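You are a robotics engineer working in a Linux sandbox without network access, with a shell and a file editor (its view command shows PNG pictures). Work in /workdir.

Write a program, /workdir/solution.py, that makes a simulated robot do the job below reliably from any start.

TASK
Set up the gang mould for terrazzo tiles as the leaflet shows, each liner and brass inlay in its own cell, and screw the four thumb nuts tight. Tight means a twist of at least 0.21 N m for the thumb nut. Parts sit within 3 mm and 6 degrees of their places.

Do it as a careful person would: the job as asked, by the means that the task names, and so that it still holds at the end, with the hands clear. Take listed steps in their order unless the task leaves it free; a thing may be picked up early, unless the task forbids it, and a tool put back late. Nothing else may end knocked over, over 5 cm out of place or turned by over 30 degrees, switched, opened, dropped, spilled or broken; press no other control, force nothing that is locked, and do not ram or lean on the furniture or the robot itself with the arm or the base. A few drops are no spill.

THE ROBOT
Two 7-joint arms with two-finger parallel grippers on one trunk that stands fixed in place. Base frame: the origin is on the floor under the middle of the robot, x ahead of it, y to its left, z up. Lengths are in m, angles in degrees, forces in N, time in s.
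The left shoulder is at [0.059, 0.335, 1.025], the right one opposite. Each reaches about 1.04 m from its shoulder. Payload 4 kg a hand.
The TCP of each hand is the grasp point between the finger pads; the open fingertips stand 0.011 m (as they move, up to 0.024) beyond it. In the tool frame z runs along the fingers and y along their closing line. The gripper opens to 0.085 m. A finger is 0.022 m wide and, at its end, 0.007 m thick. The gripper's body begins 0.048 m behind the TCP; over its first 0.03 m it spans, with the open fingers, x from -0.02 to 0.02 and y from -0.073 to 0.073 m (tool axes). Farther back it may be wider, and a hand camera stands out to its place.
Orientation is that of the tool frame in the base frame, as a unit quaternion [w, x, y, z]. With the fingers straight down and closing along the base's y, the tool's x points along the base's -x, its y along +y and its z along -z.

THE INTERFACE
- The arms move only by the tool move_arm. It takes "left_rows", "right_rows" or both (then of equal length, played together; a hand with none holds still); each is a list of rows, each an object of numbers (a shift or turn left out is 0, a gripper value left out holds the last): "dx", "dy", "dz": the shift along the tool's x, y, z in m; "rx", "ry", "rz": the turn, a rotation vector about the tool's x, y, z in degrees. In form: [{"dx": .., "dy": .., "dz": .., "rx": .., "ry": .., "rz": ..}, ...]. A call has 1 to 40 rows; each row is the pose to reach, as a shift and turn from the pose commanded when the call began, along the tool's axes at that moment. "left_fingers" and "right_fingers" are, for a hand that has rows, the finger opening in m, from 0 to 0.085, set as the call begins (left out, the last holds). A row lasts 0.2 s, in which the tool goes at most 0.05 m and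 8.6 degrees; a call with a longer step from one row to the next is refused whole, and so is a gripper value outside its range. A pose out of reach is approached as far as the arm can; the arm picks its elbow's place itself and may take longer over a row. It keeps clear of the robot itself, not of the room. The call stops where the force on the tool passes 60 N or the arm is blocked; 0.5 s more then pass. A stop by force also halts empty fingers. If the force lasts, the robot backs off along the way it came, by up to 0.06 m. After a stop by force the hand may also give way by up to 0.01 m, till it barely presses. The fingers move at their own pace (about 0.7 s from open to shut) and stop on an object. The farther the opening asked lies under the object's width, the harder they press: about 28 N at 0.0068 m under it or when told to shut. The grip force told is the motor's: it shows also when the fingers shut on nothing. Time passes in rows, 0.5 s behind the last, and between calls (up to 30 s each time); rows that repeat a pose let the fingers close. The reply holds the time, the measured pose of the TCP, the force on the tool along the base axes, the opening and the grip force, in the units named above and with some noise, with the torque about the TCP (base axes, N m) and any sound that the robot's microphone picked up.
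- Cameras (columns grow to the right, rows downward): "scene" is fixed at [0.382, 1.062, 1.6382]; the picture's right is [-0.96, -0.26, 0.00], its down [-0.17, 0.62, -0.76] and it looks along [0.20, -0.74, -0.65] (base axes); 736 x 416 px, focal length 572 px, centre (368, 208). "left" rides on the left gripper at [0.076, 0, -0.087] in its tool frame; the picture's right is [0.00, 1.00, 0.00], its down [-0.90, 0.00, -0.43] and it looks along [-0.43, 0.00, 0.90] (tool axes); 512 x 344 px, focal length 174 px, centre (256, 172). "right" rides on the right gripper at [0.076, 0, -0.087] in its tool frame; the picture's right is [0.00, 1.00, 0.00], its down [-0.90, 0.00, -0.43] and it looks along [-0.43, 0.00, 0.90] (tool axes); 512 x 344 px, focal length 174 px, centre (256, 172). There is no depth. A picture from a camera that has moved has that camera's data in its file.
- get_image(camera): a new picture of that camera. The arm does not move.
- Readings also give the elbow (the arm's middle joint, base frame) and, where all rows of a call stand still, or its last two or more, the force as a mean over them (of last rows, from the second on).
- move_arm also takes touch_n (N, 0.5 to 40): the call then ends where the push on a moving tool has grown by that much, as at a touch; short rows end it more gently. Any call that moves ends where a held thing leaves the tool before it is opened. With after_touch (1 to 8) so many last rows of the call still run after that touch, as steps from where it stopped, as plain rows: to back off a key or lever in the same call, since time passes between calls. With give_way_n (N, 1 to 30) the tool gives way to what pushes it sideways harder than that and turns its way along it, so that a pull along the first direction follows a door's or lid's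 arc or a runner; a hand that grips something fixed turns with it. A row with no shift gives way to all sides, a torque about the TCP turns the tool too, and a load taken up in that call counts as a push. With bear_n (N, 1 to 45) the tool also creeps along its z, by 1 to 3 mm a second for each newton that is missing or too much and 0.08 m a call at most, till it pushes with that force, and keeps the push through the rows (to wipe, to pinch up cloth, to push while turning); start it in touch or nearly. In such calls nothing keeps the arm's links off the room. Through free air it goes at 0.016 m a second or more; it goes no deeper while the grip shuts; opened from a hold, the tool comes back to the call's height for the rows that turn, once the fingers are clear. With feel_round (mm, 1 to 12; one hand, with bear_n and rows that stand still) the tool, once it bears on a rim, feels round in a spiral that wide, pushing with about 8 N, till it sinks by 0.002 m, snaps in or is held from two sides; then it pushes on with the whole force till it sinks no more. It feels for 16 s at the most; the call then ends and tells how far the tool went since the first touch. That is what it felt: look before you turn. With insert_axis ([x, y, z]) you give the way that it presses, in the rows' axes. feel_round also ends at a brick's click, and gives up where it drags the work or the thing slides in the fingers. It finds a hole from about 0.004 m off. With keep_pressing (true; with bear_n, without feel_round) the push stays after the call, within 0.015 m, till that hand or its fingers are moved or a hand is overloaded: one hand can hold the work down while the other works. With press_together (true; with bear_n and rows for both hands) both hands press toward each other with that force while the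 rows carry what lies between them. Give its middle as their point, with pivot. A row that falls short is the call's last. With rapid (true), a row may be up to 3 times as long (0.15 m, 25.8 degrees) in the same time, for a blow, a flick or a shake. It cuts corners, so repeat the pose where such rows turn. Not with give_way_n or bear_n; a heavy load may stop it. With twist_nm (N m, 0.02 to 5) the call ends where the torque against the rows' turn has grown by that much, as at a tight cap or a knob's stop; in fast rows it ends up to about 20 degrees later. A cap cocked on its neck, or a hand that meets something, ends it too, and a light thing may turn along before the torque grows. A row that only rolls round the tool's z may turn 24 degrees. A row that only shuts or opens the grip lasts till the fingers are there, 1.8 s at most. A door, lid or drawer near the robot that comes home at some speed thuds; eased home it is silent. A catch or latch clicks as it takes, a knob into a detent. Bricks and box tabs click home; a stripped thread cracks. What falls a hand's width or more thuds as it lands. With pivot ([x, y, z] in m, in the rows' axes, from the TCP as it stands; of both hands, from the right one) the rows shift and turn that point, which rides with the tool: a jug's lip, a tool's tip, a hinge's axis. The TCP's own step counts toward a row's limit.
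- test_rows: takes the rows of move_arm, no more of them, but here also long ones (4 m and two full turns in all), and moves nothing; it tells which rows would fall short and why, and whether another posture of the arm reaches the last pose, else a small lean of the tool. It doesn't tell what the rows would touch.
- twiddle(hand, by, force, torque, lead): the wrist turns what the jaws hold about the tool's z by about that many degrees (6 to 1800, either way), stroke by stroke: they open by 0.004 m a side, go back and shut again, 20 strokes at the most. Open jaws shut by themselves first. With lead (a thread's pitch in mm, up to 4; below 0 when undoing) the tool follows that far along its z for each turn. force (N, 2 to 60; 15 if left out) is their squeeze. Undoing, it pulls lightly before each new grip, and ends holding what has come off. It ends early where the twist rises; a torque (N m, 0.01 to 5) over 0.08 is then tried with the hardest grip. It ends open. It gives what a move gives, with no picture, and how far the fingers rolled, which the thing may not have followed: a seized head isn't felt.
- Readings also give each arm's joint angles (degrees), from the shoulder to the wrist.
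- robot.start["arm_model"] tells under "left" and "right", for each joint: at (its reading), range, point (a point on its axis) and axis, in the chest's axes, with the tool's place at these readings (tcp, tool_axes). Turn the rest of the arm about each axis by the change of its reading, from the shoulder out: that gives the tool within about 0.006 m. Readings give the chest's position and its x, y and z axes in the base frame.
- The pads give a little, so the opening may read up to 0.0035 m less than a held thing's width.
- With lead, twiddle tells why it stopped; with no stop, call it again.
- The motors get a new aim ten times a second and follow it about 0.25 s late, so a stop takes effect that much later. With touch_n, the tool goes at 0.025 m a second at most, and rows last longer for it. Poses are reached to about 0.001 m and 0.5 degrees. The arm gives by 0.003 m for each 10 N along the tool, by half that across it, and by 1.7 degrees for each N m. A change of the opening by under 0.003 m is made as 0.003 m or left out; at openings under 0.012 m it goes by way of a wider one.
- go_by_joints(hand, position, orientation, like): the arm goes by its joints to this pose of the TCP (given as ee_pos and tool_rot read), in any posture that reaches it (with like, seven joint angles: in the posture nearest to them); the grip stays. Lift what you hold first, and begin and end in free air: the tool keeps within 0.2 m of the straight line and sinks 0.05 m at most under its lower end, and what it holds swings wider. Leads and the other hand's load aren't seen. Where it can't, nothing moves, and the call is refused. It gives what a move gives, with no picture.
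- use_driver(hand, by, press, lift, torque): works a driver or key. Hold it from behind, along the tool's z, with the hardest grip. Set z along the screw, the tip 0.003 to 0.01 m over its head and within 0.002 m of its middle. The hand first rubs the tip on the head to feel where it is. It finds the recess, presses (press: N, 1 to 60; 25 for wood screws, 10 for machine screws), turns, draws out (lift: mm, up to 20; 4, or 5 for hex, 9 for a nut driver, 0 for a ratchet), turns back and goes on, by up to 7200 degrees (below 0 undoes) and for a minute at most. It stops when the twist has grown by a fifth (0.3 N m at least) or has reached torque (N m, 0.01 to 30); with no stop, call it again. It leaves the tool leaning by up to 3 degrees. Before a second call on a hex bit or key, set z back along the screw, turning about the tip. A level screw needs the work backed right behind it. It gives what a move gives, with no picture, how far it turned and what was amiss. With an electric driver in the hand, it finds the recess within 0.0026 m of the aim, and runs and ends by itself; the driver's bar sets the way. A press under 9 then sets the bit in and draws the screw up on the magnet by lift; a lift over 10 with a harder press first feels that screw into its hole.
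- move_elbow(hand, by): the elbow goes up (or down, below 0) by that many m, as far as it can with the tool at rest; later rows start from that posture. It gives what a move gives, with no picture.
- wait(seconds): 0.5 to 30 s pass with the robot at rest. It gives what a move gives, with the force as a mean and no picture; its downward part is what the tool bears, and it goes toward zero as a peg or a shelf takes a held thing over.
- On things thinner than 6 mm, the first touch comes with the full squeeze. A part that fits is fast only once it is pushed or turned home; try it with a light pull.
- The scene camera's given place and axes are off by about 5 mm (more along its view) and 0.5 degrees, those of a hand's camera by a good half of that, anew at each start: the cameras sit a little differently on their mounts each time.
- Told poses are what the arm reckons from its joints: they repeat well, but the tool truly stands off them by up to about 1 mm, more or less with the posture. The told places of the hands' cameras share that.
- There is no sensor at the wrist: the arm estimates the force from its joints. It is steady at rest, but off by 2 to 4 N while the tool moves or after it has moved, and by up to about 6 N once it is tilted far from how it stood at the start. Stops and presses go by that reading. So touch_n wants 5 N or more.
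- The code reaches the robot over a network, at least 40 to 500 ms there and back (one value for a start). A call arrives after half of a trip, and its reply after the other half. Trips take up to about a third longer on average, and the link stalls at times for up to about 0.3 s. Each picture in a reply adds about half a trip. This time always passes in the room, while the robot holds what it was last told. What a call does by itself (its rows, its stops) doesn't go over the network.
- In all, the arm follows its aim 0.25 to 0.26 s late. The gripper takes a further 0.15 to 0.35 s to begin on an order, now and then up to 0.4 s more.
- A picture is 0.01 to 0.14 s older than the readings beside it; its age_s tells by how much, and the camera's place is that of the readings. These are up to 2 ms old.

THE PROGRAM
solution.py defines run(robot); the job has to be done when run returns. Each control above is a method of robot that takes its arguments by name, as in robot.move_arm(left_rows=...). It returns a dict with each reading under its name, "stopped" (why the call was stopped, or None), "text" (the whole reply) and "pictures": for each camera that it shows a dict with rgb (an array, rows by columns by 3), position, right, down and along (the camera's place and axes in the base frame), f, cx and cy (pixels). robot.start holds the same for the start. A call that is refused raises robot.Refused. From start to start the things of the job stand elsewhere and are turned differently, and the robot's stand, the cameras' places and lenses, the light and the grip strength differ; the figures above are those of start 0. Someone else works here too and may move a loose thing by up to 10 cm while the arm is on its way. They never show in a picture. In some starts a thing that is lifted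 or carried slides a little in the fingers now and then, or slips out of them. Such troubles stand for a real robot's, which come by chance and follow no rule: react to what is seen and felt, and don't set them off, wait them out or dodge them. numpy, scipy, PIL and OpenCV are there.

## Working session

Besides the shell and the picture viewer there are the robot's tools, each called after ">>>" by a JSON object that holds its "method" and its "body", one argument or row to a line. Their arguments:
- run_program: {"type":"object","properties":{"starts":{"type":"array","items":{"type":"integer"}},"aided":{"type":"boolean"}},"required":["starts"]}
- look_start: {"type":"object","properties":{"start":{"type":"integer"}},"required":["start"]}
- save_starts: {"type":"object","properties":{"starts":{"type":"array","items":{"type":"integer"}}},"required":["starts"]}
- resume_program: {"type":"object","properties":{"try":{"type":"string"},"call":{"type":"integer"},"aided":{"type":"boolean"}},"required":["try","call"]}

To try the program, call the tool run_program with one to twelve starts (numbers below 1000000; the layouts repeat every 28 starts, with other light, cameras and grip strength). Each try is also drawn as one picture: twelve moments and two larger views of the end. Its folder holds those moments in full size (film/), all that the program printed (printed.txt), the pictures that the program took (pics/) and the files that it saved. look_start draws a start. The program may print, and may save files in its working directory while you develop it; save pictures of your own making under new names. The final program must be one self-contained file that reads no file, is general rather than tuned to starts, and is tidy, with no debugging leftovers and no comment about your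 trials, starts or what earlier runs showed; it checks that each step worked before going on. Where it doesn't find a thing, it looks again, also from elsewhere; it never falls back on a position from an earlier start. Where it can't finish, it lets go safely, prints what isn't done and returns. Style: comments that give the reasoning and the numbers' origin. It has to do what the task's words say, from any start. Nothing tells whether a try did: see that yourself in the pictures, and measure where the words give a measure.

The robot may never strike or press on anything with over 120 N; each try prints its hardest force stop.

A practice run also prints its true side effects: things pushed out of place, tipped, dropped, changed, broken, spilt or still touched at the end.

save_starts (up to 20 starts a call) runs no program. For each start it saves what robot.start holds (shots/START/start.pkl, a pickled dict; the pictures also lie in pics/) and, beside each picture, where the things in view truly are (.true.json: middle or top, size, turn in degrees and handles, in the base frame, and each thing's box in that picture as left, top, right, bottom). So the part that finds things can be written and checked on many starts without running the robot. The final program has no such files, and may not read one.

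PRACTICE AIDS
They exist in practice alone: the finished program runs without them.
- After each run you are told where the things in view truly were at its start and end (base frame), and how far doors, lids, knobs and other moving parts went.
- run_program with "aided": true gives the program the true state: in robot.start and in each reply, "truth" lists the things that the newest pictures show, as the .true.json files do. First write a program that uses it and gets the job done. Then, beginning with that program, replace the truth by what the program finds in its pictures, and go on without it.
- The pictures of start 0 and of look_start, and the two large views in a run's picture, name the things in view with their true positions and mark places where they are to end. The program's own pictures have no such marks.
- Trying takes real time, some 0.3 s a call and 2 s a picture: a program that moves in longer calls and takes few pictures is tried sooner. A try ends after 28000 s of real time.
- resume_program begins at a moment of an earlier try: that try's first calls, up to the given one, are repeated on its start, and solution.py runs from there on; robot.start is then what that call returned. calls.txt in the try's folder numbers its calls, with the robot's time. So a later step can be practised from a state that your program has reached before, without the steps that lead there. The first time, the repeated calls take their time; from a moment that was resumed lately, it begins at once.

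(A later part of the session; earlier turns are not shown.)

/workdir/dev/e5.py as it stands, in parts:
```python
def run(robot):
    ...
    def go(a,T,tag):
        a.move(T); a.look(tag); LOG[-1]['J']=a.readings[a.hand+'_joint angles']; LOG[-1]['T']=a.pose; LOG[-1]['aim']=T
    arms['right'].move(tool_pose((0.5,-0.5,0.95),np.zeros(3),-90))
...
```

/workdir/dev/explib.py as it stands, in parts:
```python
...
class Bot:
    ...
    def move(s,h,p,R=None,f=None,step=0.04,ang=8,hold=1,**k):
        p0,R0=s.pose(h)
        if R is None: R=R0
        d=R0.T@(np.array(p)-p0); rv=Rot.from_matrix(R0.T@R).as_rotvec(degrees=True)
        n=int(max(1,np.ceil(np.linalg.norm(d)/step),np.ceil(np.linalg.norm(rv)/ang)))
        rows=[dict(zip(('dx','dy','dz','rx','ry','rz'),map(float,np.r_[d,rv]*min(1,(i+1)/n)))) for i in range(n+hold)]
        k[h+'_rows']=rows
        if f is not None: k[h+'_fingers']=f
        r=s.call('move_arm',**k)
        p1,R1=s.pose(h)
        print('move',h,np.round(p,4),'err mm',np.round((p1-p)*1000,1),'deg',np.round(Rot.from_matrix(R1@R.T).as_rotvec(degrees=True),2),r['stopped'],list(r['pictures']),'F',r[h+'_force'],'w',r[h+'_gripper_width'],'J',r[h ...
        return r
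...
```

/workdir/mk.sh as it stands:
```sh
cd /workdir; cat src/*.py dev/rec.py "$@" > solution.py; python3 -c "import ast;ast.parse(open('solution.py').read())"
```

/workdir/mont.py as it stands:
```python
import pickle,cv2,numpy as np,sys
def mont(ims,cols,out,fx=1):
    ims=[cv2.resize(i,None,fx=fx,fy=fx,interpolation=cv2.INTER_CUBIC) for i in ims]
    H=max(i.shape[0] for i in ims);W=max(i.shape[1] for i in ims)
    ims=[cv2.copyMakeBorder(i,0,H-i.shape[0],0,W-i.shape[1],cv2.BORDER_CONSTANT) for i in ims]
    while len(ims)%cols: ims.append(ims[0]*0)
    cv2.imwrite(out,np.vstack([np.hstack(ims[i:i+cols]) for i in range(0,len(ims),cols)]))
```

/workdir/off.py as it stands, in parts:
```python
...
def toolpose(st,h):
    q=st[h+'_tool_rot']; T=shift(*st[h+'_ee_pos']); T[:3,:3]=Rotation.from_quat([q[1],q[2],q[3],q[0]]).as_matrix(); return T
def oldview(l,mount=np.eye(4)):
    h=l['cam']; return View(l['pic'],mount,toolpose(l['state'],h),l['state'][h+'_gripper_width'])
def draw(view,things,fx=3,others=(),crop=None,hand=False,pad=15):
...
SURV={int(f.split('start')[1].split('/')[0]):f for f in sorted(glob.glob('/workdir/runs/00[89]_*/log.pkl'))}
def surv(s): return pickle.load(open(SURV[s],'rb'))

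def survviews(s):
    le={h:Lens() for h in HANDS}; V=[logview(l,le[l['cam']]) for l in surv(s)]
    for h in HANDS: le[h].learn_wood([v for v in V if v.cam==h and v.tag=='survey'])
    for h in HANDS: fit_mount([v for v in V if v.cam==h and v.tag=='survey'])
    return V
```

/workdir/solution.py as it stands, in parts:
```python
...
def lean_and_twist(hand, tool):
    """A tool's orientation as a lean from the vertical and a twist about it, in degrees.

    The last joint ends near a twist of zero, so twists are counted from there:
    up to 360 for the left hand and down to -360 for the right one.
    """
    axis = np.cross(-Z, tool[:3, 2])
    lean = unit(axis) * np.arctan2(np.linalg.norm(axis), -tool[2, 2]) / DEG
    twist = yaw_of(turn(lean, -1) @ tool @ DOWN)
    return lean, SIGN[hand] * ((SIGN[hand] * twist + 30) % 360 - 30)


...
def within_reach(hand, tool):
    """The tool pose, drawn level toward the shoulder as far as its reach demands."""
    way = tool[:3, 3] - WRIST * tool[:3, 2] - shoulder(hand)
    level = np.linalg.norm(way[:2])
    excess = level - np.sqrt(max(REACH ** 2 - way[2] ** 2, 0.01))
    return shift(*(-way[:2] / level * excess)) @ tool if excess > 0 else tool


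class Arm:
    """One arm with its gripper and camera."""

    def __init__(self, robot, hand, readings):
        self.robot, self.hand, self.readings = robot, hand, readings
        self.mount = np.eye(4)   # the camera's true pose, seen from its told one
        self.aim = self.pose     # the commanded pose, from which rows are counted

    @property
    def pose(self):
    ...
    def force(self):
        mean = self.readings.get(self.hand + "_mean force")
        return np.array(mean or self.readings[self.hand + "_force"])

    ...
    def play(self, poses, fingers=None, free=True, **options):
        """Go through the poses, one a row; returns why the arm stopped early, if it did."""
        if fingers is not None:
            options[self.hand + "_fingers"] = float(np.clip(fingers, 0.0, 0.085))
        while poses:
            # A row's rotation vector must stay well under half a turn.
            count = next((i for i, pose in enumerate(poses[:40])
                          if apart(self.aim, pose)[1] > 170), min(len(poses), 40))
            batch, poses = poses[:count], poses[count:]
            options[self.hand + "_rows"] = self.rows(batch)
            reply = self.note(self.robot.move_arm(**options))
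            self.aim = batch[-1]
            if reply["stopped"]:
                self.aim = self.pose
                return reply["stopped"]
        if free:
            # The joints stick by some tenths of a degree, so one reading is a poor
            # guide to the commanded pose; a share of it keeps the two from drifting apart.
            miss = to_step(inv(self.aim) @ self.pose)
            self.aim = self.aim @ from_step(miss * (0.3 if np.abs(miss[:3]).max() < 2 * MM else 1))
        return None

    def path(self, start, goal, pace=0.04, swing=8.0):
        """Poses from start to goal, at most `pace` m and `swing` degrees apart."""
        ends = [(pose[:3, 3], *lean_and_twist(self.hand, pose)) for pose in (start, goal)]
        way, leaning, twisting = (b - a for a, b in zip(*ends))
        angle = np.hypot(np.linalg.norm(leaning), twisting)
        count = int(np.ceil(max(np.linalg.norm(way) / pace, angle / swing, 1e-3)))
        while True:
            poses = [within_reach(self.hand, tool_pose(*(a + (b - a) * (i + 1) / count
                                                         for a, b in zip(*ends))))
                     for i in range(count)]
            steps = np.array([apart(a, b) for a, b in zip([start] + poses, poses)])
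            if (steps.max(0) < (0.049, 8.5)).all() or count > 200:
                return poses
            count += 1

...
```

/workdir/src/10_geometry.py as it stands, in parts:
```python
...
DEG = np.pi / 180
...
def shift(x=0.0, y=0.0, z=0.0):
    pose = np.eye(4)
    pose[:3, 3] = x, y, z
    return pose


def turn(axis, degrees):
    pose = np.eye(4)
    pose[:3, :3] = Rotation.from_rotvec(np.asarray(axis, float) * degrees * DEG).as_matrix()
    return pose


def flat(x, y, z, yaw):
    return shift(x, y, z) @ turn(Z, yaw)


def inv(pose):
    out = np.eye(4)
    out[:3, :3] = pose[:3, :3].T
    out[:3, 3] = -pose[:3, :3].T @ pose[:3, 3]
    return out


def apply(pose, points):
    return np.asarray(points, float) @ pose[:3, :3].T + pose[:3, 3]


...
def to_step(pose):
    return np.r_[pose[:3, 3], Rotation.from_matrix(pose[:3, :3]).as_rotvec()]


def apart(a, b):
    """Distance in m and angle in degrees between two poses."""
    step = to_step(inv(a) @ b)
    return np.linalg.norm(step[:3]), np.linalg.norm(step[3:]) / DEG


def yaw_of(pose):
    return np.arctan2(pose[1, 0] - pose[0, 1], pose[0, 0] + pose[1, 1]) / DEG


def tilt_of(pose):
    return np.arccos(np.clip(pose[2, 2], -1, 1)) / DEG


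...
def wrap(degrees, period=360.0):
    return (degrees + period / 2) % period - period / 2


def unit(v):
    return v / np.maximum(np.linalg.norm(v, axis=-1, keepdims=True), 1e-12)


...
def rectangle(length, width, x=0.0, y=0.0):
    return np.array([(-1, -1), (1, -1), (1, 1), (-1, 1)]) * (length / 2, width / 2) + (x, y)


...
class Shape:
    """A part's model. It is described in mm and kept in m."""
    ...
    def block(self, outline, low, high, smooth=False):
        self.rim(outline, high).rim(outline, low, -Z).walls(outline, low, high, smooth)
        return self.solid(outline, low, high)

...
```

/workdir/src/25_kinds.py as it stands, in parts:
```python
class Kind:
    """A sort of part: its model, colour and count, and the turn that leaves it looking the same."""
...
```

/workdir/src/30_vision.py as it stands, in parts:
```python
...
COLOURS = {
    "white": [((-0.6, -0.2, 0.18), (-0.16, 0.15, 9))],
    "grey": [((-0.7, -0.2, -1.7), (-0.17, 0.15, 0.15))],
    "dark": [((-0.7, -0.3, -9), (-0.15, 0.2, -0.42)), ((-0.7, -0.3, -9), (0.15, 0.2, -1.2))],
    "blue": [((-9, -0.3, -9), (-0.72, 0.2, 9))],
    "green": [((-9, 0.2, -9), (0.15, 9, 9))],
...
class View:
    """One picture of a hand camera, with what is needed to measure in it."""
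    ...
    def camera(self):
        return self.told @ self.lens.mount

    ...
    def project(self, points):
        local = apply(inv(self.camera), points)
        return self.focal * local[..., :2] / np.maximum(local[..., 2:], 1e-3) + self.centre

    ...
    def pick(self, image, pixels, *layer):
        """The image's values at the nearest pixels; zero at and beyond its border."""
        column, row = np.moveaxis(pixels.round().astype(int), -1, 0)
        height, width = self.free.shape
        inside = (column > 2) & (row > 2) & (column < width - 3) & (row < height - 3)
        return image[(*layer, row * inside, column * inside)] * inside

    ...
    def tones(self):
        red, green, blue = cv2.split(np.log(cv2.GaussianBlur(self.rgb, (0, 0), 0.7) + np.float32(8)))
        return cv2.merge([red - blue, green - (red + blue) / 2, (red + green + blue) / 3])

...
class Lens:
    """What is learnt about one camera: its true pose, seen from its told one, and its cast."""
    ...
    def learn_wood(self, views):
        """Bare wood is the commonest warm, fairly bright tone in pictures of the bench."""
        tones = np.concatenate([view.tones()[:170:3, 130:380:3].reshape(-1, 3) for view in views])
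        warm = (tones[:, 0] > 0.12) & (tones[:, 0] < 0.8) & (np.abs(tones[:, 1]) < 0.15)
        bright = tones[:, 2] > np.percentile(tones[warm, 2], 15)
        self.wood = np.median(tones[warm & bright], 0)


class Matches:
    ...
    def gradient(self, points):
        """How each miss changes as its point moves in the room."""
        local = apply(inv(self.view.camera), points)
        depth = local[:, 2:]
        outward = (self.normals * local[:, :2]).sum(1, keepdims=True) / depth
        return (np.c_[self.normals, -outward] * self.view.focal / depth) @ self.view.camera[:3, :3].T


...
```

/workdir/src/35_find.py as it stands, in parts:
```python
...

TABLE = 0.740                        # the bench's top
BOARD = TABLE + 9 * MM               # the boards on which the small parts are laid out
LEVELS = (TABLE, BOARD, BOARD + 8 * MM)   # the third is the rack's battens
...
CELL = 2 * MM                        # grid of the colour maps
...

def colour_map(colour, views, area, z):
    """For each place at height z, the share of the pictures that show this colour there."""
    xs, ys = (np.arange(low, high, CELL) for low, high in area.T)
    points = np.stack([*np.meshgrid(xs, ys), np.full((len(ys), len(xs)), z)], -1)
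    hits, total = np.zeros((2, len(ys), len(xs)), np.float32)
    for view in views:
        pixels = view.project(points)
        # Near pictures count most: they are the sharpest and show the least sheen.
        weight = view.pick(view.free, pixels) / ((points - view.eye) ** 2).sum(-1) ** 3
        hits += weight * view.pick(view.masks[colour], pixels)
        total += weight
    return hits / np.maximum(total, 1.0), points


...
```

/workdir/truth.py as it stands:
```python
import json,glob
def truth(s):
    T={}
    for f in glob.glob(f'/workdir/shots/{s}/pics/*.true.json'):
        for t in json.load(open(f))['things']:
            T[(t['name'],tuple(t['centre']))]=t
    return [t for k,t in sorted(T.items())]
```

View /workdir/v/a.png

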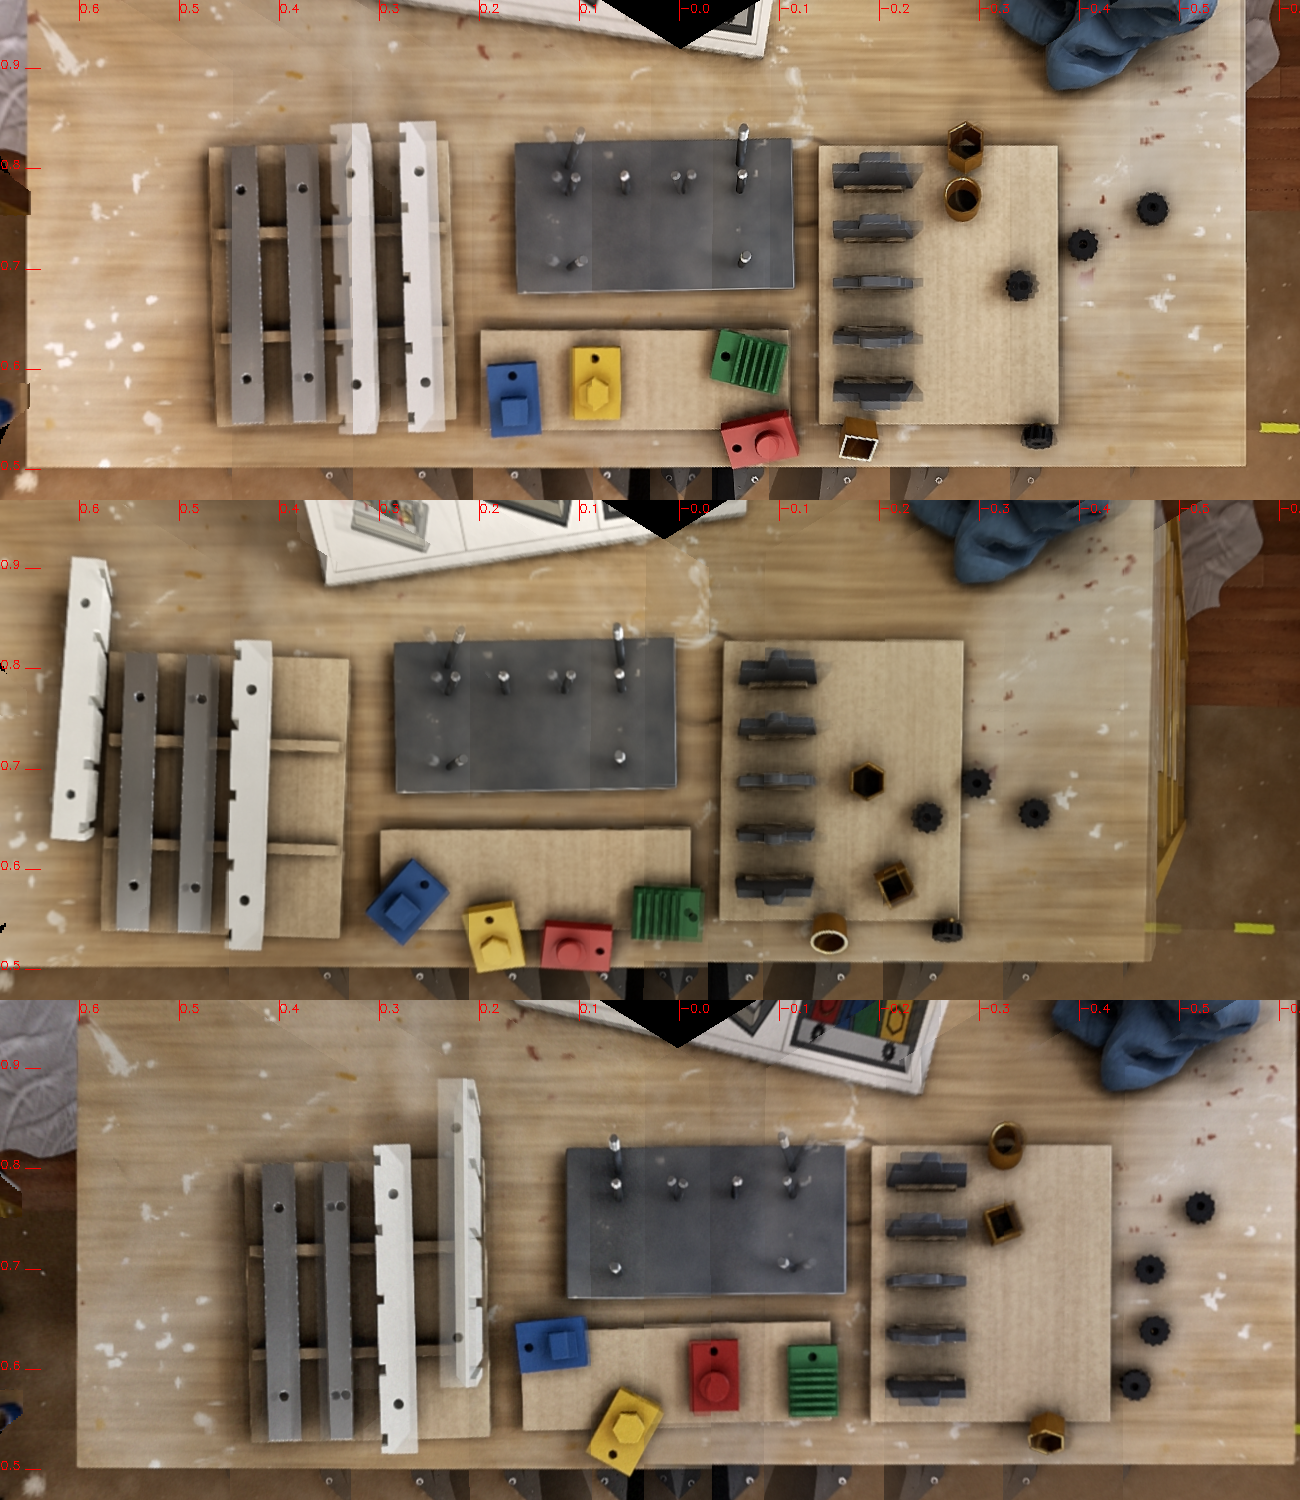

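```bash
cd /workdir; cat > src/40_arms.py <<'E'


# ---------------------------------------------------------------------------
# The arms
# ---------------------------------------------------------------------------

HANDS = ("left", "right")
SIGN = {"left": 1, "right": -1}          # the right arm is the left one's mirror image
DOWN = turn(Y, 180)                      # fingers down, camera toward the robot
UPPER_ARM, FOREARM, WRIST = 0.4208, 0.3143, 0.3095   # lengths, from the arm model
REACH = 0.731                            # shoulder to wrist, with the elbow still bent by 12 degrees
OPEN = 0.085


def shoulder(hand):
    return np.array([0.06, 0.33 * SIGN[hand], 1.025])


def posture(hand, tools):
    """For tool poses (one or many): shoulder-to-wrist distance and joint angles, elbow up."""
    mirror = np.array([1, SIGN[hand], 1])
    axes = tools[..., :3, :3] * mirror * mirror[:, None]
    way = (tools[..., :3, 3] - WRIST * tools[..., :3, 2] - shoulder(hand)) * mirror
    stretch = np.linalg.norm(way, axis=-1)
    span = np.clip(stretch, 0.2, UPPER_ARM + FOREARM - 1e-4)
    heading = np.arctan2(way[..., 1], way[..., 0])
    lift = np.arccos(way[..., 2] / stretch) - np.arccos(
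        (UPPER_ARM ** 2 + span ** 2 - FOREARM ** 2) / (2 * UPPER_ARM * span))
    bend = np.arccos((span ** 2 - UPPER_ARM ** 2 - FOREARM ** 2) / (2 * UPPER_ARM * FOREARM))
    forearm = Rotation.from_euler("ZY", np.stack([heading, lift + bend], -1).reshape(-1, 2))
    wrist = np.swapaxes(forearm.as_matrix().reshape(axes.shape), -1, -2) @ axes
    joints = [-heading, lift, 0 * lift, bend, np.arctan2(wrist[..., 1, 2], wrist[..., 0, 2]),
              np.arccos(np.clip(wrist[..., 2, 2], -1, 1)), np.arctan2(-wrist[..., 2, 1], wrist[..., 2, 0])]
    return stretch, np.stack(joints, -1) / DEG


def lean_and_twist(tool):
    """A tool's orientation as a lean from the vertical and a twist about it, in degrees."""
    axis = np.cross(-Z, tool[:3, 2])
    lean = unit(axis) * np.arctan2(np.linalg.norm(axis), -tool[2, 2]) / DEG
    return lean, yaw_of(turn(lean, -1) @ tool @ DOWN)


def tool_pose(position, twist, lean=np.zeros(3)):
    return shift(*position) @ turn(lean, 1) @ turn(Z, twist) @ DOWN


def within_reach(hand, tool):
    """The tool pose, drawn level toward the shoulder as far as its reach demands."""
    way = tool[:3, 3] - WRIST * tool[:3, 2] - shoulder(hand)
    level = np.linalg.norm(way[:2])
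    excess = level - np.sqrt(max(REACH ** 2 - way[2] ** 2, 0.01))
    return shift(*(-way[:2] / level * excess)) @ tool if excess > 0 else tool


class Arm:
    """One arm with its gripper and camera."""

    def __init__(self, robot, hand, readings):
        self.robot, self.hand, self.readings = robot, hand, readings
        self.lens = Lens()
        self.aim = self.pose     # the commanded pose, from which rows are counted

    @property
    def pose(self):
        w, x, y, z = self.readings[self.hand + "_tool_rot"]
        pose = shift(*self.readings[self.hand + "_ee_pos"])
        pose[:3, :3] = Rotation.from_quat([x, y, z, w]).as_matrix()
        return pose

    @property
    def joints(self):
        return np.array(self.readings[self.hand + "_joint angles"])

    @property
    def opening(self):
        return self.readings[self.hand + "_gripper_width"]

    @property
    def force(self):
        mean = self.readings.get(self.hand + "_mean force")
        return np.array(mean or self.readings[self.hand + "_force"])

    def note(self, reply):
        for hand in HANDS:
            self.readings.pop(hand + "_mean force", None)
        self.readings.update(reply)
        return reply["stopped"]

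    def play(self, poses, fingers=None, **options):
        """Go through the poses, one a row; returns why the arm stopped early, if it did."""
        if fingers is not None:
            options[self.hand + "_fingers"] = float(np.clip(fingers, 0.0, OPEN))
        while poses:
            # A call has 40 rows at most, and a row's rotation must stay under half a turn.
            count = next((i for i, pose in enumerate(poses[:40])
                          if apart(self.aim, pose)[1] > 170), min(len(poses), 40))
            batch, poses = poses[:count], poses[count:]
            steps = [to_step(inv(self.aim) @ pose) / (1, 1, 1, DEG, DEG, DEG) for pose in batch]
            options[self.hand + "_rows"] = [
                dict(zip(("dx", "dy", "dz", "rx", "ry", "rz"), map(float, step))) for step in steps]
            stopped = self.note(self.robot.move_arm(**options))
            self.aim = batch[-1]
            if stopped or "bear_n" in options or "give_way_n" in options:
                self.aim = self.pose
            if stopped:
                return stopped
        return None

    def path(self, start, goal, pace=0.04, swing=8.0):
        """Poses from start to goal, at most `pace` m and `swing` degrees apart."""
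        (lean, twist), (last_lean, last_twist) = lean_and_twist(start), lean_and_twist(goal)
        # The last joint cannot go round, so the twist goes the way that the joint has to.
        change = posture(self.hand, goal)[1] - posture(self.hand, start)[1]
        wanted = -SIGN[self.hand] * (change[6] + change[0] + 0.5 * change[4])
        twisting = wanted + wrap(last_twist - twist - wanted)
        if apart(start, goal)[1] < 15:
            twisting = wrap(twisting)
        way, leaning = goal[:3, 3] - start[:3, 3], last_lean - lean
        angle = np.hypot(np.linalg.norm(leaning), twisting)
        for count in itertools.count(int(max(np.linalg.norm(way) / pace, angle / swing)) + 1):
            poses = [within_reach(self.hand, tool_pose(
                start[:3, 3] + share * way, twist + share * twisting, lean + share * leaning))
                for share in np.arange(1, count + 1) / count]
            steps = np.array([apart(a, b) for a, b in zip([start] + poses, poses)])
            if (steps.max(0) < (0.049, 8.5)).all() or count > 150:   # a row's limits
                return poses

    def move(self, *goals, pace=0.04, **options):
        poses = []
        for goal in goals:
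            poses += self.path(poses[-1] if poses else self.aim, goal, pace)
        return self.play(poses + poses[-1:], **options)

    def swing(self, goal):
        """Go by the joints into the elbow-up posture, which leaves the wrist the most play."""
        goal = within_reach(self.hand, goal)
        x, y, z, w = Rotation.from_matrix(goal[:3, :3]).as_quat()
        try:
            self.note(self.robot.go_by_joints(
                hand=self.hand, position=goal[:3, 3].tolist(), orientation=[w, x, y, z],
                like=posture(self.hand, goal)[1].tolist()))
        except self.robot.Refused:
            return False
        self.aim = self.pose
        return True

    def look(self):
        picture = self.robot.get_image(camera=self.hand)["pictures"][self.hand]
        return View(picture, self.lens, self.opening)
E
cat > dev/rec.py <<'E'


import pickle, time, os
class Spy:
    """counts calls, logs pictures"""
    def __init__(s,robot): s.r=robot; s.start=robot.start; s.Refused=robot.Refused; s.n=0; s.last=None
    def __getattr__(s,k):
        f=getattr(s.r,k)
        def g(**kw):
            s.n+=1
            try: s.last=f(**kw)
            except s.Refused as e: print('REFUSED',k,e); raise
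            return s.last
        return g
_look=Arm.look
TAG=['']
def look(self,tag=None):
    pic=self.robot.get_image(camera=self.hand)
    picture=pic["pictures"][self.hand]
    small={k:v for k,v in picture.items() if k!='rgb'}; small['png']=cv2.imencode('.png',np.ascontiguousarray(picture['rgb']))[1]
    with open('log.pkl','ab') as f: pickle.dump(dict(tag=tag or TAG[0],cam=self.hand,pic=small,mount=self.lens.mount.copy(),wood=self.lens.wood,opening=self.opening,truth=pic.get('truth'),t=self.readings['time_s'],J=self.joints,aim=self.aim,n=getattr(self.robot,'n',0)),f)
    return View(picture, self.lens, self.opening)
Arm.look=look
np.set_printoptions(suppress=True,linewidth=200)
def pp(T): return f"[{T[0,3]*1000:.1f} {T[1,3]*1000:.1f} {T[2,3]*1000:.1f}] yaw {yaw_of(T):.1f} tilt {tilt_of(T):.1f}"
def ps(T):
    s=to_step(T); return str(np.round(np.r_[s[:3]*1000,s[3:]/DEG],2))
def state(a,tag=''):
    e=to_step(a.pose@inv(a.aim)); print(tag,a.hand[0],np.round(a.pose[:3,3]*1000,1),'e',np.round((a.pose[:3,3]-a.aim[:3,3])*1000,1),np.round(e[3:]/DEG,2),'F',np.round(a.force,1),'Tq',a.readings[a.hand+'_ft_torque'],'w',round(a.opening*1000,1),a.readings[a.hand+'_gripper_force'],'t',a.readings['time_s'],a.readings['stopped'] or '',[v for k,v in a.readings.items() if 'sound' in k or 'hear' in k] or '')
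E
cat > dev/e6.py <<'E'
def run(robot):
    robot=Spy(robot)
    R=dict(robot.start); arms={h:Arm(robot,h,R) for h in HANDS}
    for h in HANDS: arms[h].swing(tool_pose((0.6,SIGN[h]*0.6,0.92),SIGN[h]*90))
    out=[]
    for h in HANDS:
        a=arms[h]; s=SIGN[h]
        for y in (0.52,0.40,0.28,0.16,0.04,-0.08):
            T=tool_pose((0.67,s*(y+0.076),0.873),s*90)
            a.move(T); a.look('survey')
            out.append(round(apart(T,a.pose)[0]*1000,1))
        out.append(np.round(a.joints-posture(h,T)[1]))
        a.move(tool_pose((0.5,s*0.5,0.95),s*170))
    print(*out,R['time_s'])
E
cat >> off.py <<'E'

def readlog(path):
    L=[]
    with open(path,'rb') as f:
        while True:
            try: l=pickle.load(f)
            except EOFError: return L
            if isinstance(l,list): return l
            if 'pic' in l: l['pic']['rgb']=cv2.imdecode(l['pic']['png'],1)
            L.append(l)
np.set_printoptions(suppress=True,linewidth=200)
E
python3 -c "
from off import *
for l in surv(3)[3:11]:
    print(l['cam'],np.round(l['J']),np.round(posture(l['cam'],l['T'])[1]))
"; bash mk.sh dev/e6.py
```

```text
left [ 6. 50. -5. 60.  4. 69. 79.] [ 9. 50.  0. 61.  0. 69. 81.]
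left [18. 55. -3. 51.  3. 74. 69.] [19. 55.  0. 51.  0. 74. 70.]
left [ 22.  62. -17.  48.  18.  52. 123.] [ 28.  61.   0.  48.  -1.  51. 132.]
left [ 37.  50.  13.  78. -23.  24.   8.] [ 30.  50.   0.  77.   1.  23. -10.]
left [ 48.  57.  38.  66. -46.  44. -74.] [  31.   53.    0.   65.    1.   37. -101.]
right [-32.  61. -29.  43.  26.  80. 103.] [-23.  58.   0.  44.  -0.  78. 113.]
right [-26.  55. -31.  57.  26.  74.  89.] [-13.  52.   0.  58.   0.  71. 103.]
right [-16.  53. -30.  62.  25.  71.  78.] [-2. 49.  0. 63.  0. 68. 92.]
```

>>> {"method": "run_program", "body": {
  "starts": [8,24]
}}

```text
start 8: the program ran to its end; ended at 49 s after 28 calls; force stops 0; side effects: none; picture: runs/010_start8/film.png
truly, at the start (base frame, m): gang mould base middle [0.747, -0.073, 0.767], turned 95.0 degrees; slotted side middle [0.685, 0.164, 0.771], turned 0.0 degrees; clamp strap middle [0.685, 0.336, 0.761], turned 0.0 degrees; slotted side middle [0.685, 0.221, 0.771], turned 0.0 degrees; clamp strap middle [0.685, 0.279, 0.761], turned 0.0 degrees; divider middle [0.585, -0.295, 0.77], turned -90.0 degrees; divider middle [0.635, -0.295, 0.77], turned -90.0 degrees; divider middle [0.685, -0.295, 0.77], turned -90.0 degrees; divider middle [0.735, -0.295, 0.77], turned -90.0 degrees; divider middle [0.785, -0.295, 0.77], turned -90.0 degrees; round inlay middle [0.756, -0.397, 0.758], turned -7.0 degrees; red liner middle [0.523, -0.139, 0.753], turned -177.0 degrees; square inlay middle [0.593, -0.374, 0.758], turned 142.0 degrees; blue liner middle [0.561, 0.061, 0.756], turned 155.0 degrees; green liner middle [0.61, -0.178, 0.755], turned 14.0 degrees; hexagon inlay middle [0.838, -0.418, 0.755], turned -18.0 degrees
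truly, at the end (base frame, m): gang mould base middle [0.747, -0.073, 0.767], turned 95.0 degrees; slotted side middle [0.685, 0.164, 0.771], turned 0.0 degrees; clamp strap middle [0.685, 0.336, 0.761], turned 0.0 degrees; slotted side middle [0.685, 0.221, 0.771], turned 0.0 degrees; clamp strap middle [0.685, 0.279, 0.761], turned 0.0 degrees; divider middle [0.585, -0.295, 0.77], turned -90.0 degrees; divider middle [0.635, -0.295, 0.77], turned -90.0 degrees; divider middle [0.685, -0.295, 0.77], turned -90.0 degrees; divider middle [0.735, -0.295, 0.77], turned -90.0 degrees; divider middle [0.785, -0.295, 0.77], turned -90.0 degrees; round inlay middle [0.756, -0.397, 0.758], turned -7.0 degrees; red liner middle [0.523, -0.139, 0.753], turned -177.0 degrees; square inlay middle [0.593, -0.374, 0.758], turned 142.0 degrees; blue liner middle [0.561, 0.061, 0.756], turned 155.0 degrees; green liner middle [0.61, -0.178, 0.755], turned 14.0 degrees; hexagon inlay middle [0.838, -0.418, 0.755], turned -18.0 degrees
1.0 1.0 1.3 1.3 2.0 1.9 [-0.  1. -1. -2.  1.  2. -0.] 0.5 0.8 1.5 1.2 1.3 1.8 [ 0. -1. -0.  1.  0. -1.  0.] 48.8

start 24: the program ran to its end; ended at 46 s after 28 calls; force stops 0; side effects: none; picture: runs/010_start24/film.png
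truly, at the start (base frame, m): gang mould base middle [0.749, 0.139, 0.767], turned -87.0 degrees; slotted side middle [0.69, 0.363, 0.771], turned 1.0 degrees; clamp strap middle [0.686, 0.535, 0.761], turned 1.0 degrees; slotted side middle [0.758, 0.417, 0.77], turned -176.0 degrees; clamp strap middle [0.687, 0.478, 0.761], turned 1.0 degrees; divider middle [0.585, -0.095, 0.77], turned -90.0 degrees; divider middle [0.635, -0.095, 0.77], turned -90.0 degrees; divider middle [0.685, -0.095, 0.77], turned -90.0 degrees; divider middle [0.735, -0.095, 0.77], turned -90.0 degrees; divider middle [0.785, -0.095, 0.77], turned -90.0 degrees; round inlay middle [0.835, -0.235, 0.755], turned -121.0 degrees; red liner middle [0.592, 0.114, 0.756], turned -92.0 degrees; square inlay middle [0.71, -0.172, 0.758], turned -124.0 degrees; blue liner middle [0.584, 0.265, 0.756], turned -177.0 degrees; green liner middle [0.569, 0.031, 0.755], turned 78.0 degrees; hexagon inlay middle [0.552, -0.175, 0.758], turned 45.0 degrees
truly, at the end (base frame, m): gang mould base middle [0.749, 0.139, 0.767], turned -87.0 degrees; slotted side middle [0.69, 0.363, 0.771], turned 1.0 degrees; clamp strap middle [0.686, 0.535, 0.761], turned 1.0 degrees; slotted side middle [0.758, 0.417, 0.77], turned -176.0 degrees; clamp strap middle [0.687, 0.478, 0.761], turned 1.0 degrees; divider middle [0.585, -0.095, 0.77], turned -90.0 degrees; divider middle [0.635, -0.095, 0.77], turned -90.0 degrees; divider middle [0.685, -0.095, 0.77], turned -90.0 degrees; divider middle [0.735, -0.095, 0.77], turned -90.0 degrees; divider middle [0.785, -0.095, 0.77], turned -90.0 degrees; round inlay middle [0.835, -0.235, 0.755], turned -121.0 degrees; red liner middle [0.592, 0.114, 0.756],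 turned -92.0 degrees; blue liner middle [0.584, 0.265, 0.756], turned -177.0 degrees; green liner middle [0.569, 0.031, 0.755], turned 78.0 degrees; hexagon inlay middle [0.552, -0.175, 0.758], turned 45.0 degrees; yellow liner middle [0.594, 0.192, 0.756], turned -92.0 degrees
0.9 0.9 1.3 1.3 1.6 1.6 [-0. -0. -1.  1.  1. -0.  0.] 0.4 1.0 1.1 1.8 2.7 2.8 [-0.  1. -1. -2.  1.  1. -0.] 46.4
```

```bash
cd /workdir; cat >> off.py <<'E'
SURV.pop(8); SURV.pop(24)
for f in sorted(glob.glob('/workdir/runs/0[1-9]*_start*/log.pkl')+glob.glob('/workdir/runs/[1-9]*_start*/log.pkl')):
    s=int(f.split('start')[1].split('/')[0])
    if 'resume' not in f and s not in SURV: SURV[s]=f
def surv(s): return [l for l in readlog(SURV[s])[:16] if l['tag'] in ('survey','cal')]
E
cat > t15.py <<'E'
from off import *
import time
def brightness_map(views,area,z):
    xs, ys = (np.arange(low, high, CELL) for low, high in area.T)
    points = np.stack([*np.meshgrid(xs, ys), np.full((len(ys), len(xs)), z)], -1)
    steps=np.zeros((2,len(ys),len(xs)),np.float32); total=np.zeros_like(steps)
    for view in views:
        pixels=view.project(points); tones=view.tones()-view.lens.wood
        wood=view.free&(np.abs(tones[...,0]-0.1)<0.3)&(np.abs(tones[...,1])<0.12)&(tones[...,2]>-1.2)
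        b=view.pick(tones[...,2],pixels); w=view.pick(wood,pixels)/((points - view.eye) ** 2).sum(-1) ** 3
        for axis in (0,1):
            ww=np.minimum(np.roll(w,1,axis),np.roll(w,-1,axis))
            steps[axis]+=ww*np.clip(np.roll(b,-1,axis)-np.roll(b,1,axis),-.2,.2); total[axis]+=ww
    return steps/np.maximum(total,1),points
def find(size,steps,points,n):
    best=[]
    for yaw in np.arange(-6,6.1,1):
        half=int(np.hypot(*size)/2/2)+2; c=apply(turn(Z,yaw),np.c_[rectangle(*size),np.zeros(4)])[:,:2]/2+half
        m=np.zeros((2*half+1,)*2,np.uint8); cv2.fillConvexPoly(m,(c*16).round().astype(np.int32),255,cv2.LINE_AA,4); m=m.astype(np.float32)/255
        k=np.gradient(m); sc=sum(cv2.filter2D(steps[a],-1,k[a],borderType=cv2.BORDER_CONSTANT) for a in (0,1))/(sum(size))
        best.append(sc)
    best=np.array(best); out=[]
    for i in range(n):
        j=np.unravel_index(best.argmax(),best.shape); out.append(f'{best[j]:.3f} ({points[j[1:]][0]:.3f} {points[j[1:]][1]:.3f} {j[0]-6})')
        best[:,np.abs(points[...,1]-points[j[1:]][1])<size[1]*.0008]=0
    return ' '.join(out)
ims=[]
for s in sorted(SURV):
    V=[v for v in survviews(s) if v.tag=='survey']; t0=time.time()
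    st,P=brightness_map(V,BENCH,BOARD)
    print(s,find((280,240),st,P,3),'|',find((100,310),st,P,2),round(time.time()-t0,1))
    if s in(0,13): ims+=[np.clip(128+st[a].T[::-1,::-1]*600,0,255).astype(np.uint8) for a in (0,1)]
mont(ims,2,'v/a.png')
E
python3 t15.py
```

```text
0 0.079 (0.686 0.346 2) 0.079 (0.788 -0.012 0) 0.075 (0.644 -0.260 0) | 0.091 (0.554 -0.410 0) 0.088 (0.700 0.086 0) 0.6
1 0.093 (0.644 -0.492 0) 0.080 (0.644 0.298 0) 0.077 (0.644 -0.060 0) | 0.096 (0.554 0.448 0) 0.094 (0.554 -0.458 0) 0.5
2 0.115 (0.686 -0.310 0) 0.077 (0.788 -0.056 2) 0.066 (0.644 0.294 -1) | 0.103 (0.554 0.448 0) 0.096 (0.880 -0.030 -4) 0.5
3 0.110 (0.642 -0.358 0) 0.087 (0.644 0.250 0) 0.076 (0.786 -0.108 0) | 0.105 (0.554 0.400 0) 0.099 (0.588 -0.056 -1) 0.5
7 0.097 (0.688 -0.162 -1) 0.078 (0.790 0.084 -1) 0.077 (0.644 0.456 -1) | 0.104 (0.554 0.496 0) 0.091 (0.698 0.122 -1) 0.5
8 0.089 (0.642 -0.360 0) 0.088 (0.644 0.248 0) 0.085 (0.644 0.024 0) | 0.107 (0.554 0.400 0) 0.085 (0.690 -0.034 3) 0.6
11 0.102 (0.686 -0.260 0) 0.084 (0.644 0.532 0) 0.081 (0.792 -0.008 2) | 0.111 (0.554 0.496 0) 0.091 (0.702 0.024 1) 0.5
13 0.102 (0.646 -0.312 0) 0.082 (0.642 0.480 0) 0.075 (0.642 0.254 0) | 0.104 (0.552 0.346 0) 0.085 (0.556 -0.460 0) 0.5
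14 0.085 (0.644 0.530 0) 0.080 (0.788 -0.014 0) 0.079 (0.644 -0.446 0) | 0.096 (0.554 -0.410 0) 0.095 (0.554 0.266 0) 0.5
19 0.099 (0.644 -0.360 0) 0.074 (0.644 0.250 0) 0.072 (0.498 -0.022 0) | 0.105 (0.554 0.400 0) 0.101 (0.590 -0.056 0) 0.5
22 0.094 (0.644 -0.260 0) 0.083 (0.774 -0.008 1) 0.066 (0.704 0.344 1) | 0.087 (0.554 0.494 0) 0.086 (0.702 0.026 1) 0.5
24 0.089 (0.642 -0.158 0) 0.087 (0.792 0.094 2) 0.078 (0.644 0.448 1) | 0.107 (0.592 0.154 -2) 0.090 (0.554 0.482 0) 0.5
```

View /workdir/v/a.png

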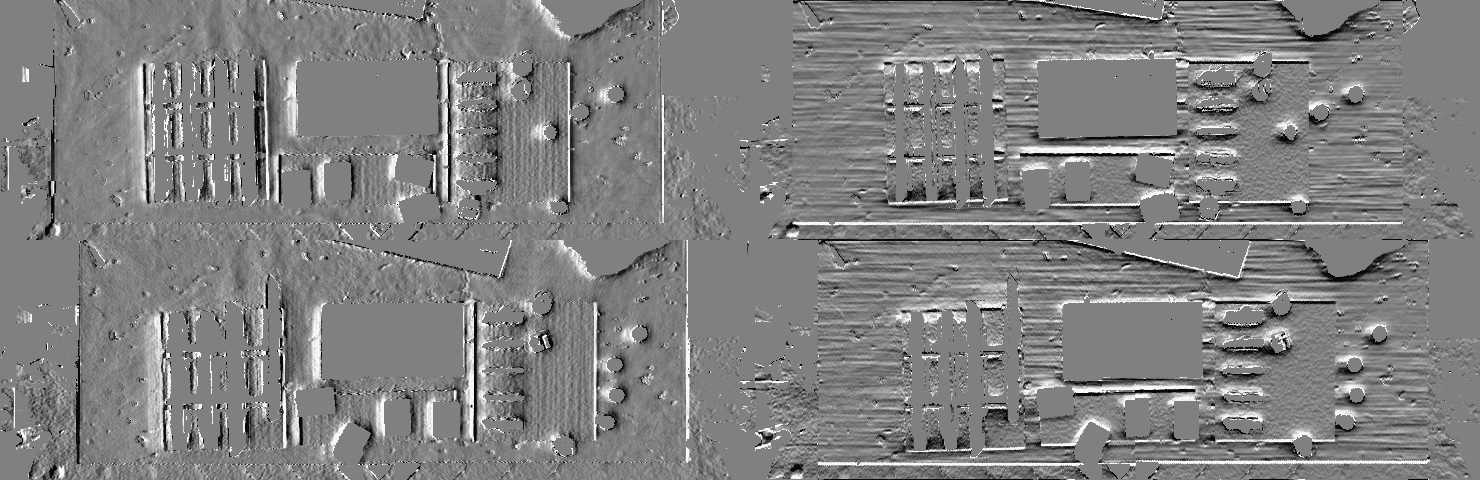

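```bash
cd /workdir; cat >> src/35_find.py <<'E'


def find_board(kind, load, views):
    """The pose of the board under these points: its rim is a step up in the wood's brightness."""
    reach = kind.size[:2] + 0.02
    points = level_grid(np.array([load.mean(0)[:2] - reach, load.mean(0)[:2] + reach]), BOARD)
    steps, total = np.zeros((2, 2, *points.shape[:2]), np.float32)
    for view in views:
        pixels, tones = view.project(points), view.tones() - view.lens.wood
        wood = view.free & (cv2.inRange(tones, *COLOURS["wood"][0]) > 0)
        bright = view.pick(tones[..., 2], pixels)
        weight = view.pick(wood, pixels) * nearness(view, points)
        for axis in (0, 1):
            both = np.minimum(np.roll(weight, 1, 1 - axis), np.roll(weight, -1, 1 - axis))
            step = np.roll(bright, -1, 1 - axis) - np.roll(bright, 1, 1 - axis)
            steps[axis] += both * np.clip(step, -0.15, 0.15)
            total[axis] += both
    steps /= np.maximum(total, 1.0)
    best = -np.inf, None
    half = int(np.hypot(*kind.size[:2]) / 2 / CELL) + 2
    for yaw in np.arange(-8, 8.1, 0.7):
        corners = apply(turn(Z, yaw), np.c_[rectangle(*kind.size[:2]), np.zeros(4)])[:, :2]
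        score = 0.0
        for i, (axis, sign) in enumerate(((1, 1), (0, -1), (1, -1), (0, 1))):
            line = np.zeros((2 * half + 1,) * 2, np.uint8)
            ends = ((corners[[i, (i + 1) % 4]] / CELL + half) * 16).round().astype(int)
            cv2.line(line, *map(tuple, ends.tolist()), 255, 1, cv2.LINE_AA, 4)
            edge = cv2.filter2D(sign * steps[axis], -1, line / np.float32(line.sum()))
            score = score + np.sqrt(np.maximum(edge, 0))   # four fair edges beat one strong one
        for point in load:
            local = apply(turn(Z, -yaw), point - points)[..., :2]
            score += 0.3 / len(load) * (np.abs(local) < kind.size[:2] / 2 + 0.015).all(-1)
        score[points[..., 0] - kind.size[0] / 2 < FRONT + 0.015] = 0   # not the bench's own edge
        at = np.unravel_index(score.argmax(), score.shape)
        best = max(best, (score[at], flat(*points[at][:2], TABLE, yaw)), key=lambda entry: entry[0])
    return best[1]
E
python3 - <<'E'
s=open('/workdir/src/35_find.py').read()
s=s.replace('''def colour_map(colour, views, area, z):
    """For each place at height z, the share of the pictures that show this colour there."""
    xs, ys = (np.arange(low, high, CELL) for low, high in area.T)
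    points = np.stack([*np.meshgrid(xs, ys), np.full((len(ys), len(xs)), z)], -1)
    hits, total = np.zeros((2, len(ys), len(xs)), np.float32)
    for view in views:
        pixels = view.project(points)
        # Near pictures count most: they are the sharpest and show the least sheen.
        weight = view.pick(view.free, pixels) / ((points - view.eye) ** 2).sum(-1) ** 3
''','''def level_grid(area, z):
    xs, ys = (np.arange(low, high, CELL) for low, high in area.T)
    return np.stack([*np.meshgrid(xs, ys), np.full((len(ys), len(xs)), z)], -1)


def nearness(view, points):
    """Near pictures count most: they are the sharpest and show the least sheen."""
    return ((points - view.eye) ** 2).sum(-1) ** -3


def colour_map(colour, views, area, z):
    """For each place at height z, the share of the pictures that show this colour there."""
    points = level_grid(area, z)
    hits, total = np.zeros((2, *points.shape[:2]), np.float32)
    for view in views:
        pixels = view.project(points)
        weight = view.pick(view.free, pixels) * nearness(view, points)
''')
s=s.replace("TABLE = 0.740                        # the bench's top\n","TABLE, FRONT = 0.740, 0.502          # the bench's top and its near edge\n")
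open('/workdir/src/35_find.py','w').write(s)
s=open('/workdir/src/30_vision.py').read()
s=s.replace('''    "white": [''','''    "wood": [((-0.2, -0.12, -1.2), (0.4, 0.12, 0.5))],
    "white": [''')
open('/workdir/src/30_vision.py','w').write(s)
s=open('/workdir/src/25_kinds.py').read()
s+='''
# The boards on which the parts are laid out; the rack has two battens.
TRAY = Kind("board", Shape().block(rectangle(280, 240), 0, 9), "wood", 1, 180)
LINER_TRAY = Kind("liner board", Shape().block(rectangle(100, 310), 0, 9), "wood", 1, 180)
RACK = Kind("rack", Shape().block(rectangle(280, 240), 0, 9).block(rectangle(11, 228, -52), 9, 17)
            .block(rectangle(11, 228, 52), 9, 17), "wood", 1, 180)
'''
open('/workdir/src/25_kinds.py','w').write(s)
E
cat > t16.py <<'E'
from off import *
from truth import truth
import time
ims=[]
for s in sorted(SURV):
    V=[v for v in survviews(s) if v.tag=='survey']; t0=time.time(); T=truth(s)
    L=lambda n: np.array([t['centre'] for t in T if n in t['name']])
    B=[(k,find_board(k,L(n),V)) for k,n in ((RACK,'strap'),(LINER_TRAY,'liner'),(TRAY,'divider'))]
    y0=L('divider')[:,1].mean()+.195
    print(s,*[f'{p[0,3]:.3f} {p[1,3]-y0:.3f} {yaw_of(p):.1f} |' for k,p in B],round(time.time()-t0,1))
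    if s in(8,22): 
        for i in (2,5,8): ims.append(draw(V[i],[(k.shape,p) for k,p in B],fx=1))
mont(ims,3,'v/a.png')
E
python3 t16.py
```

```text
0 0.685 0.348 1.8 | 0.590 0.045 0.4 | 0.685 -0.259 0.4 | 1.7
1 0.685 0.350 -0.3 | 0.591 0.046 -0.3 | 0.685 -0.259 -0.3 | 1.7
2 0.715 0.343 -1.0 | 0.580 0.040 3.9 | 0.685 -0.259 -0.3 | 1.8
3 0.683 0.350 -0.3 | 0.589 0.044 -1.0 | 0.685 -0.259 0.4 | 1.8
7 0.675 0.354 -2.4 | 0.590 0.044 -0.3 | 0.689 -0.261 -0.3 | 1.8
8 0.683 0.350 -0.3 | 0.581 0.037 3.2 | 0.683 -0.259 -0.3 | 1.8
11 0.737 0.355 -3.8 | 0.593 0.034 1.1 | 0.685 -0.259 -0.3 | 1.8
13 0.670 0.361 1.1 | 0.594 0.054 1.8 | 0.685 -0.261 -0.3 | 1.9
14 0.682 0.357 -2.4 | 0.591 0.044 -0.3 | 0.681 -0.261 -0.3 | 1.9
19 0.699 0.349 0.4 | 0.591 0.046 -0.3 | 0.685 -0.261 -0.3 | 1.9
22 0.703 0.343 1.1 | 0.590 0.046 0.4 | 0.685 -0.259 -0.3 | 2.0
24 0.687 0.349 1.8 | 0.592 0.055 -1.7 | 0.683 -0.259 -0.3 | 1.9
```

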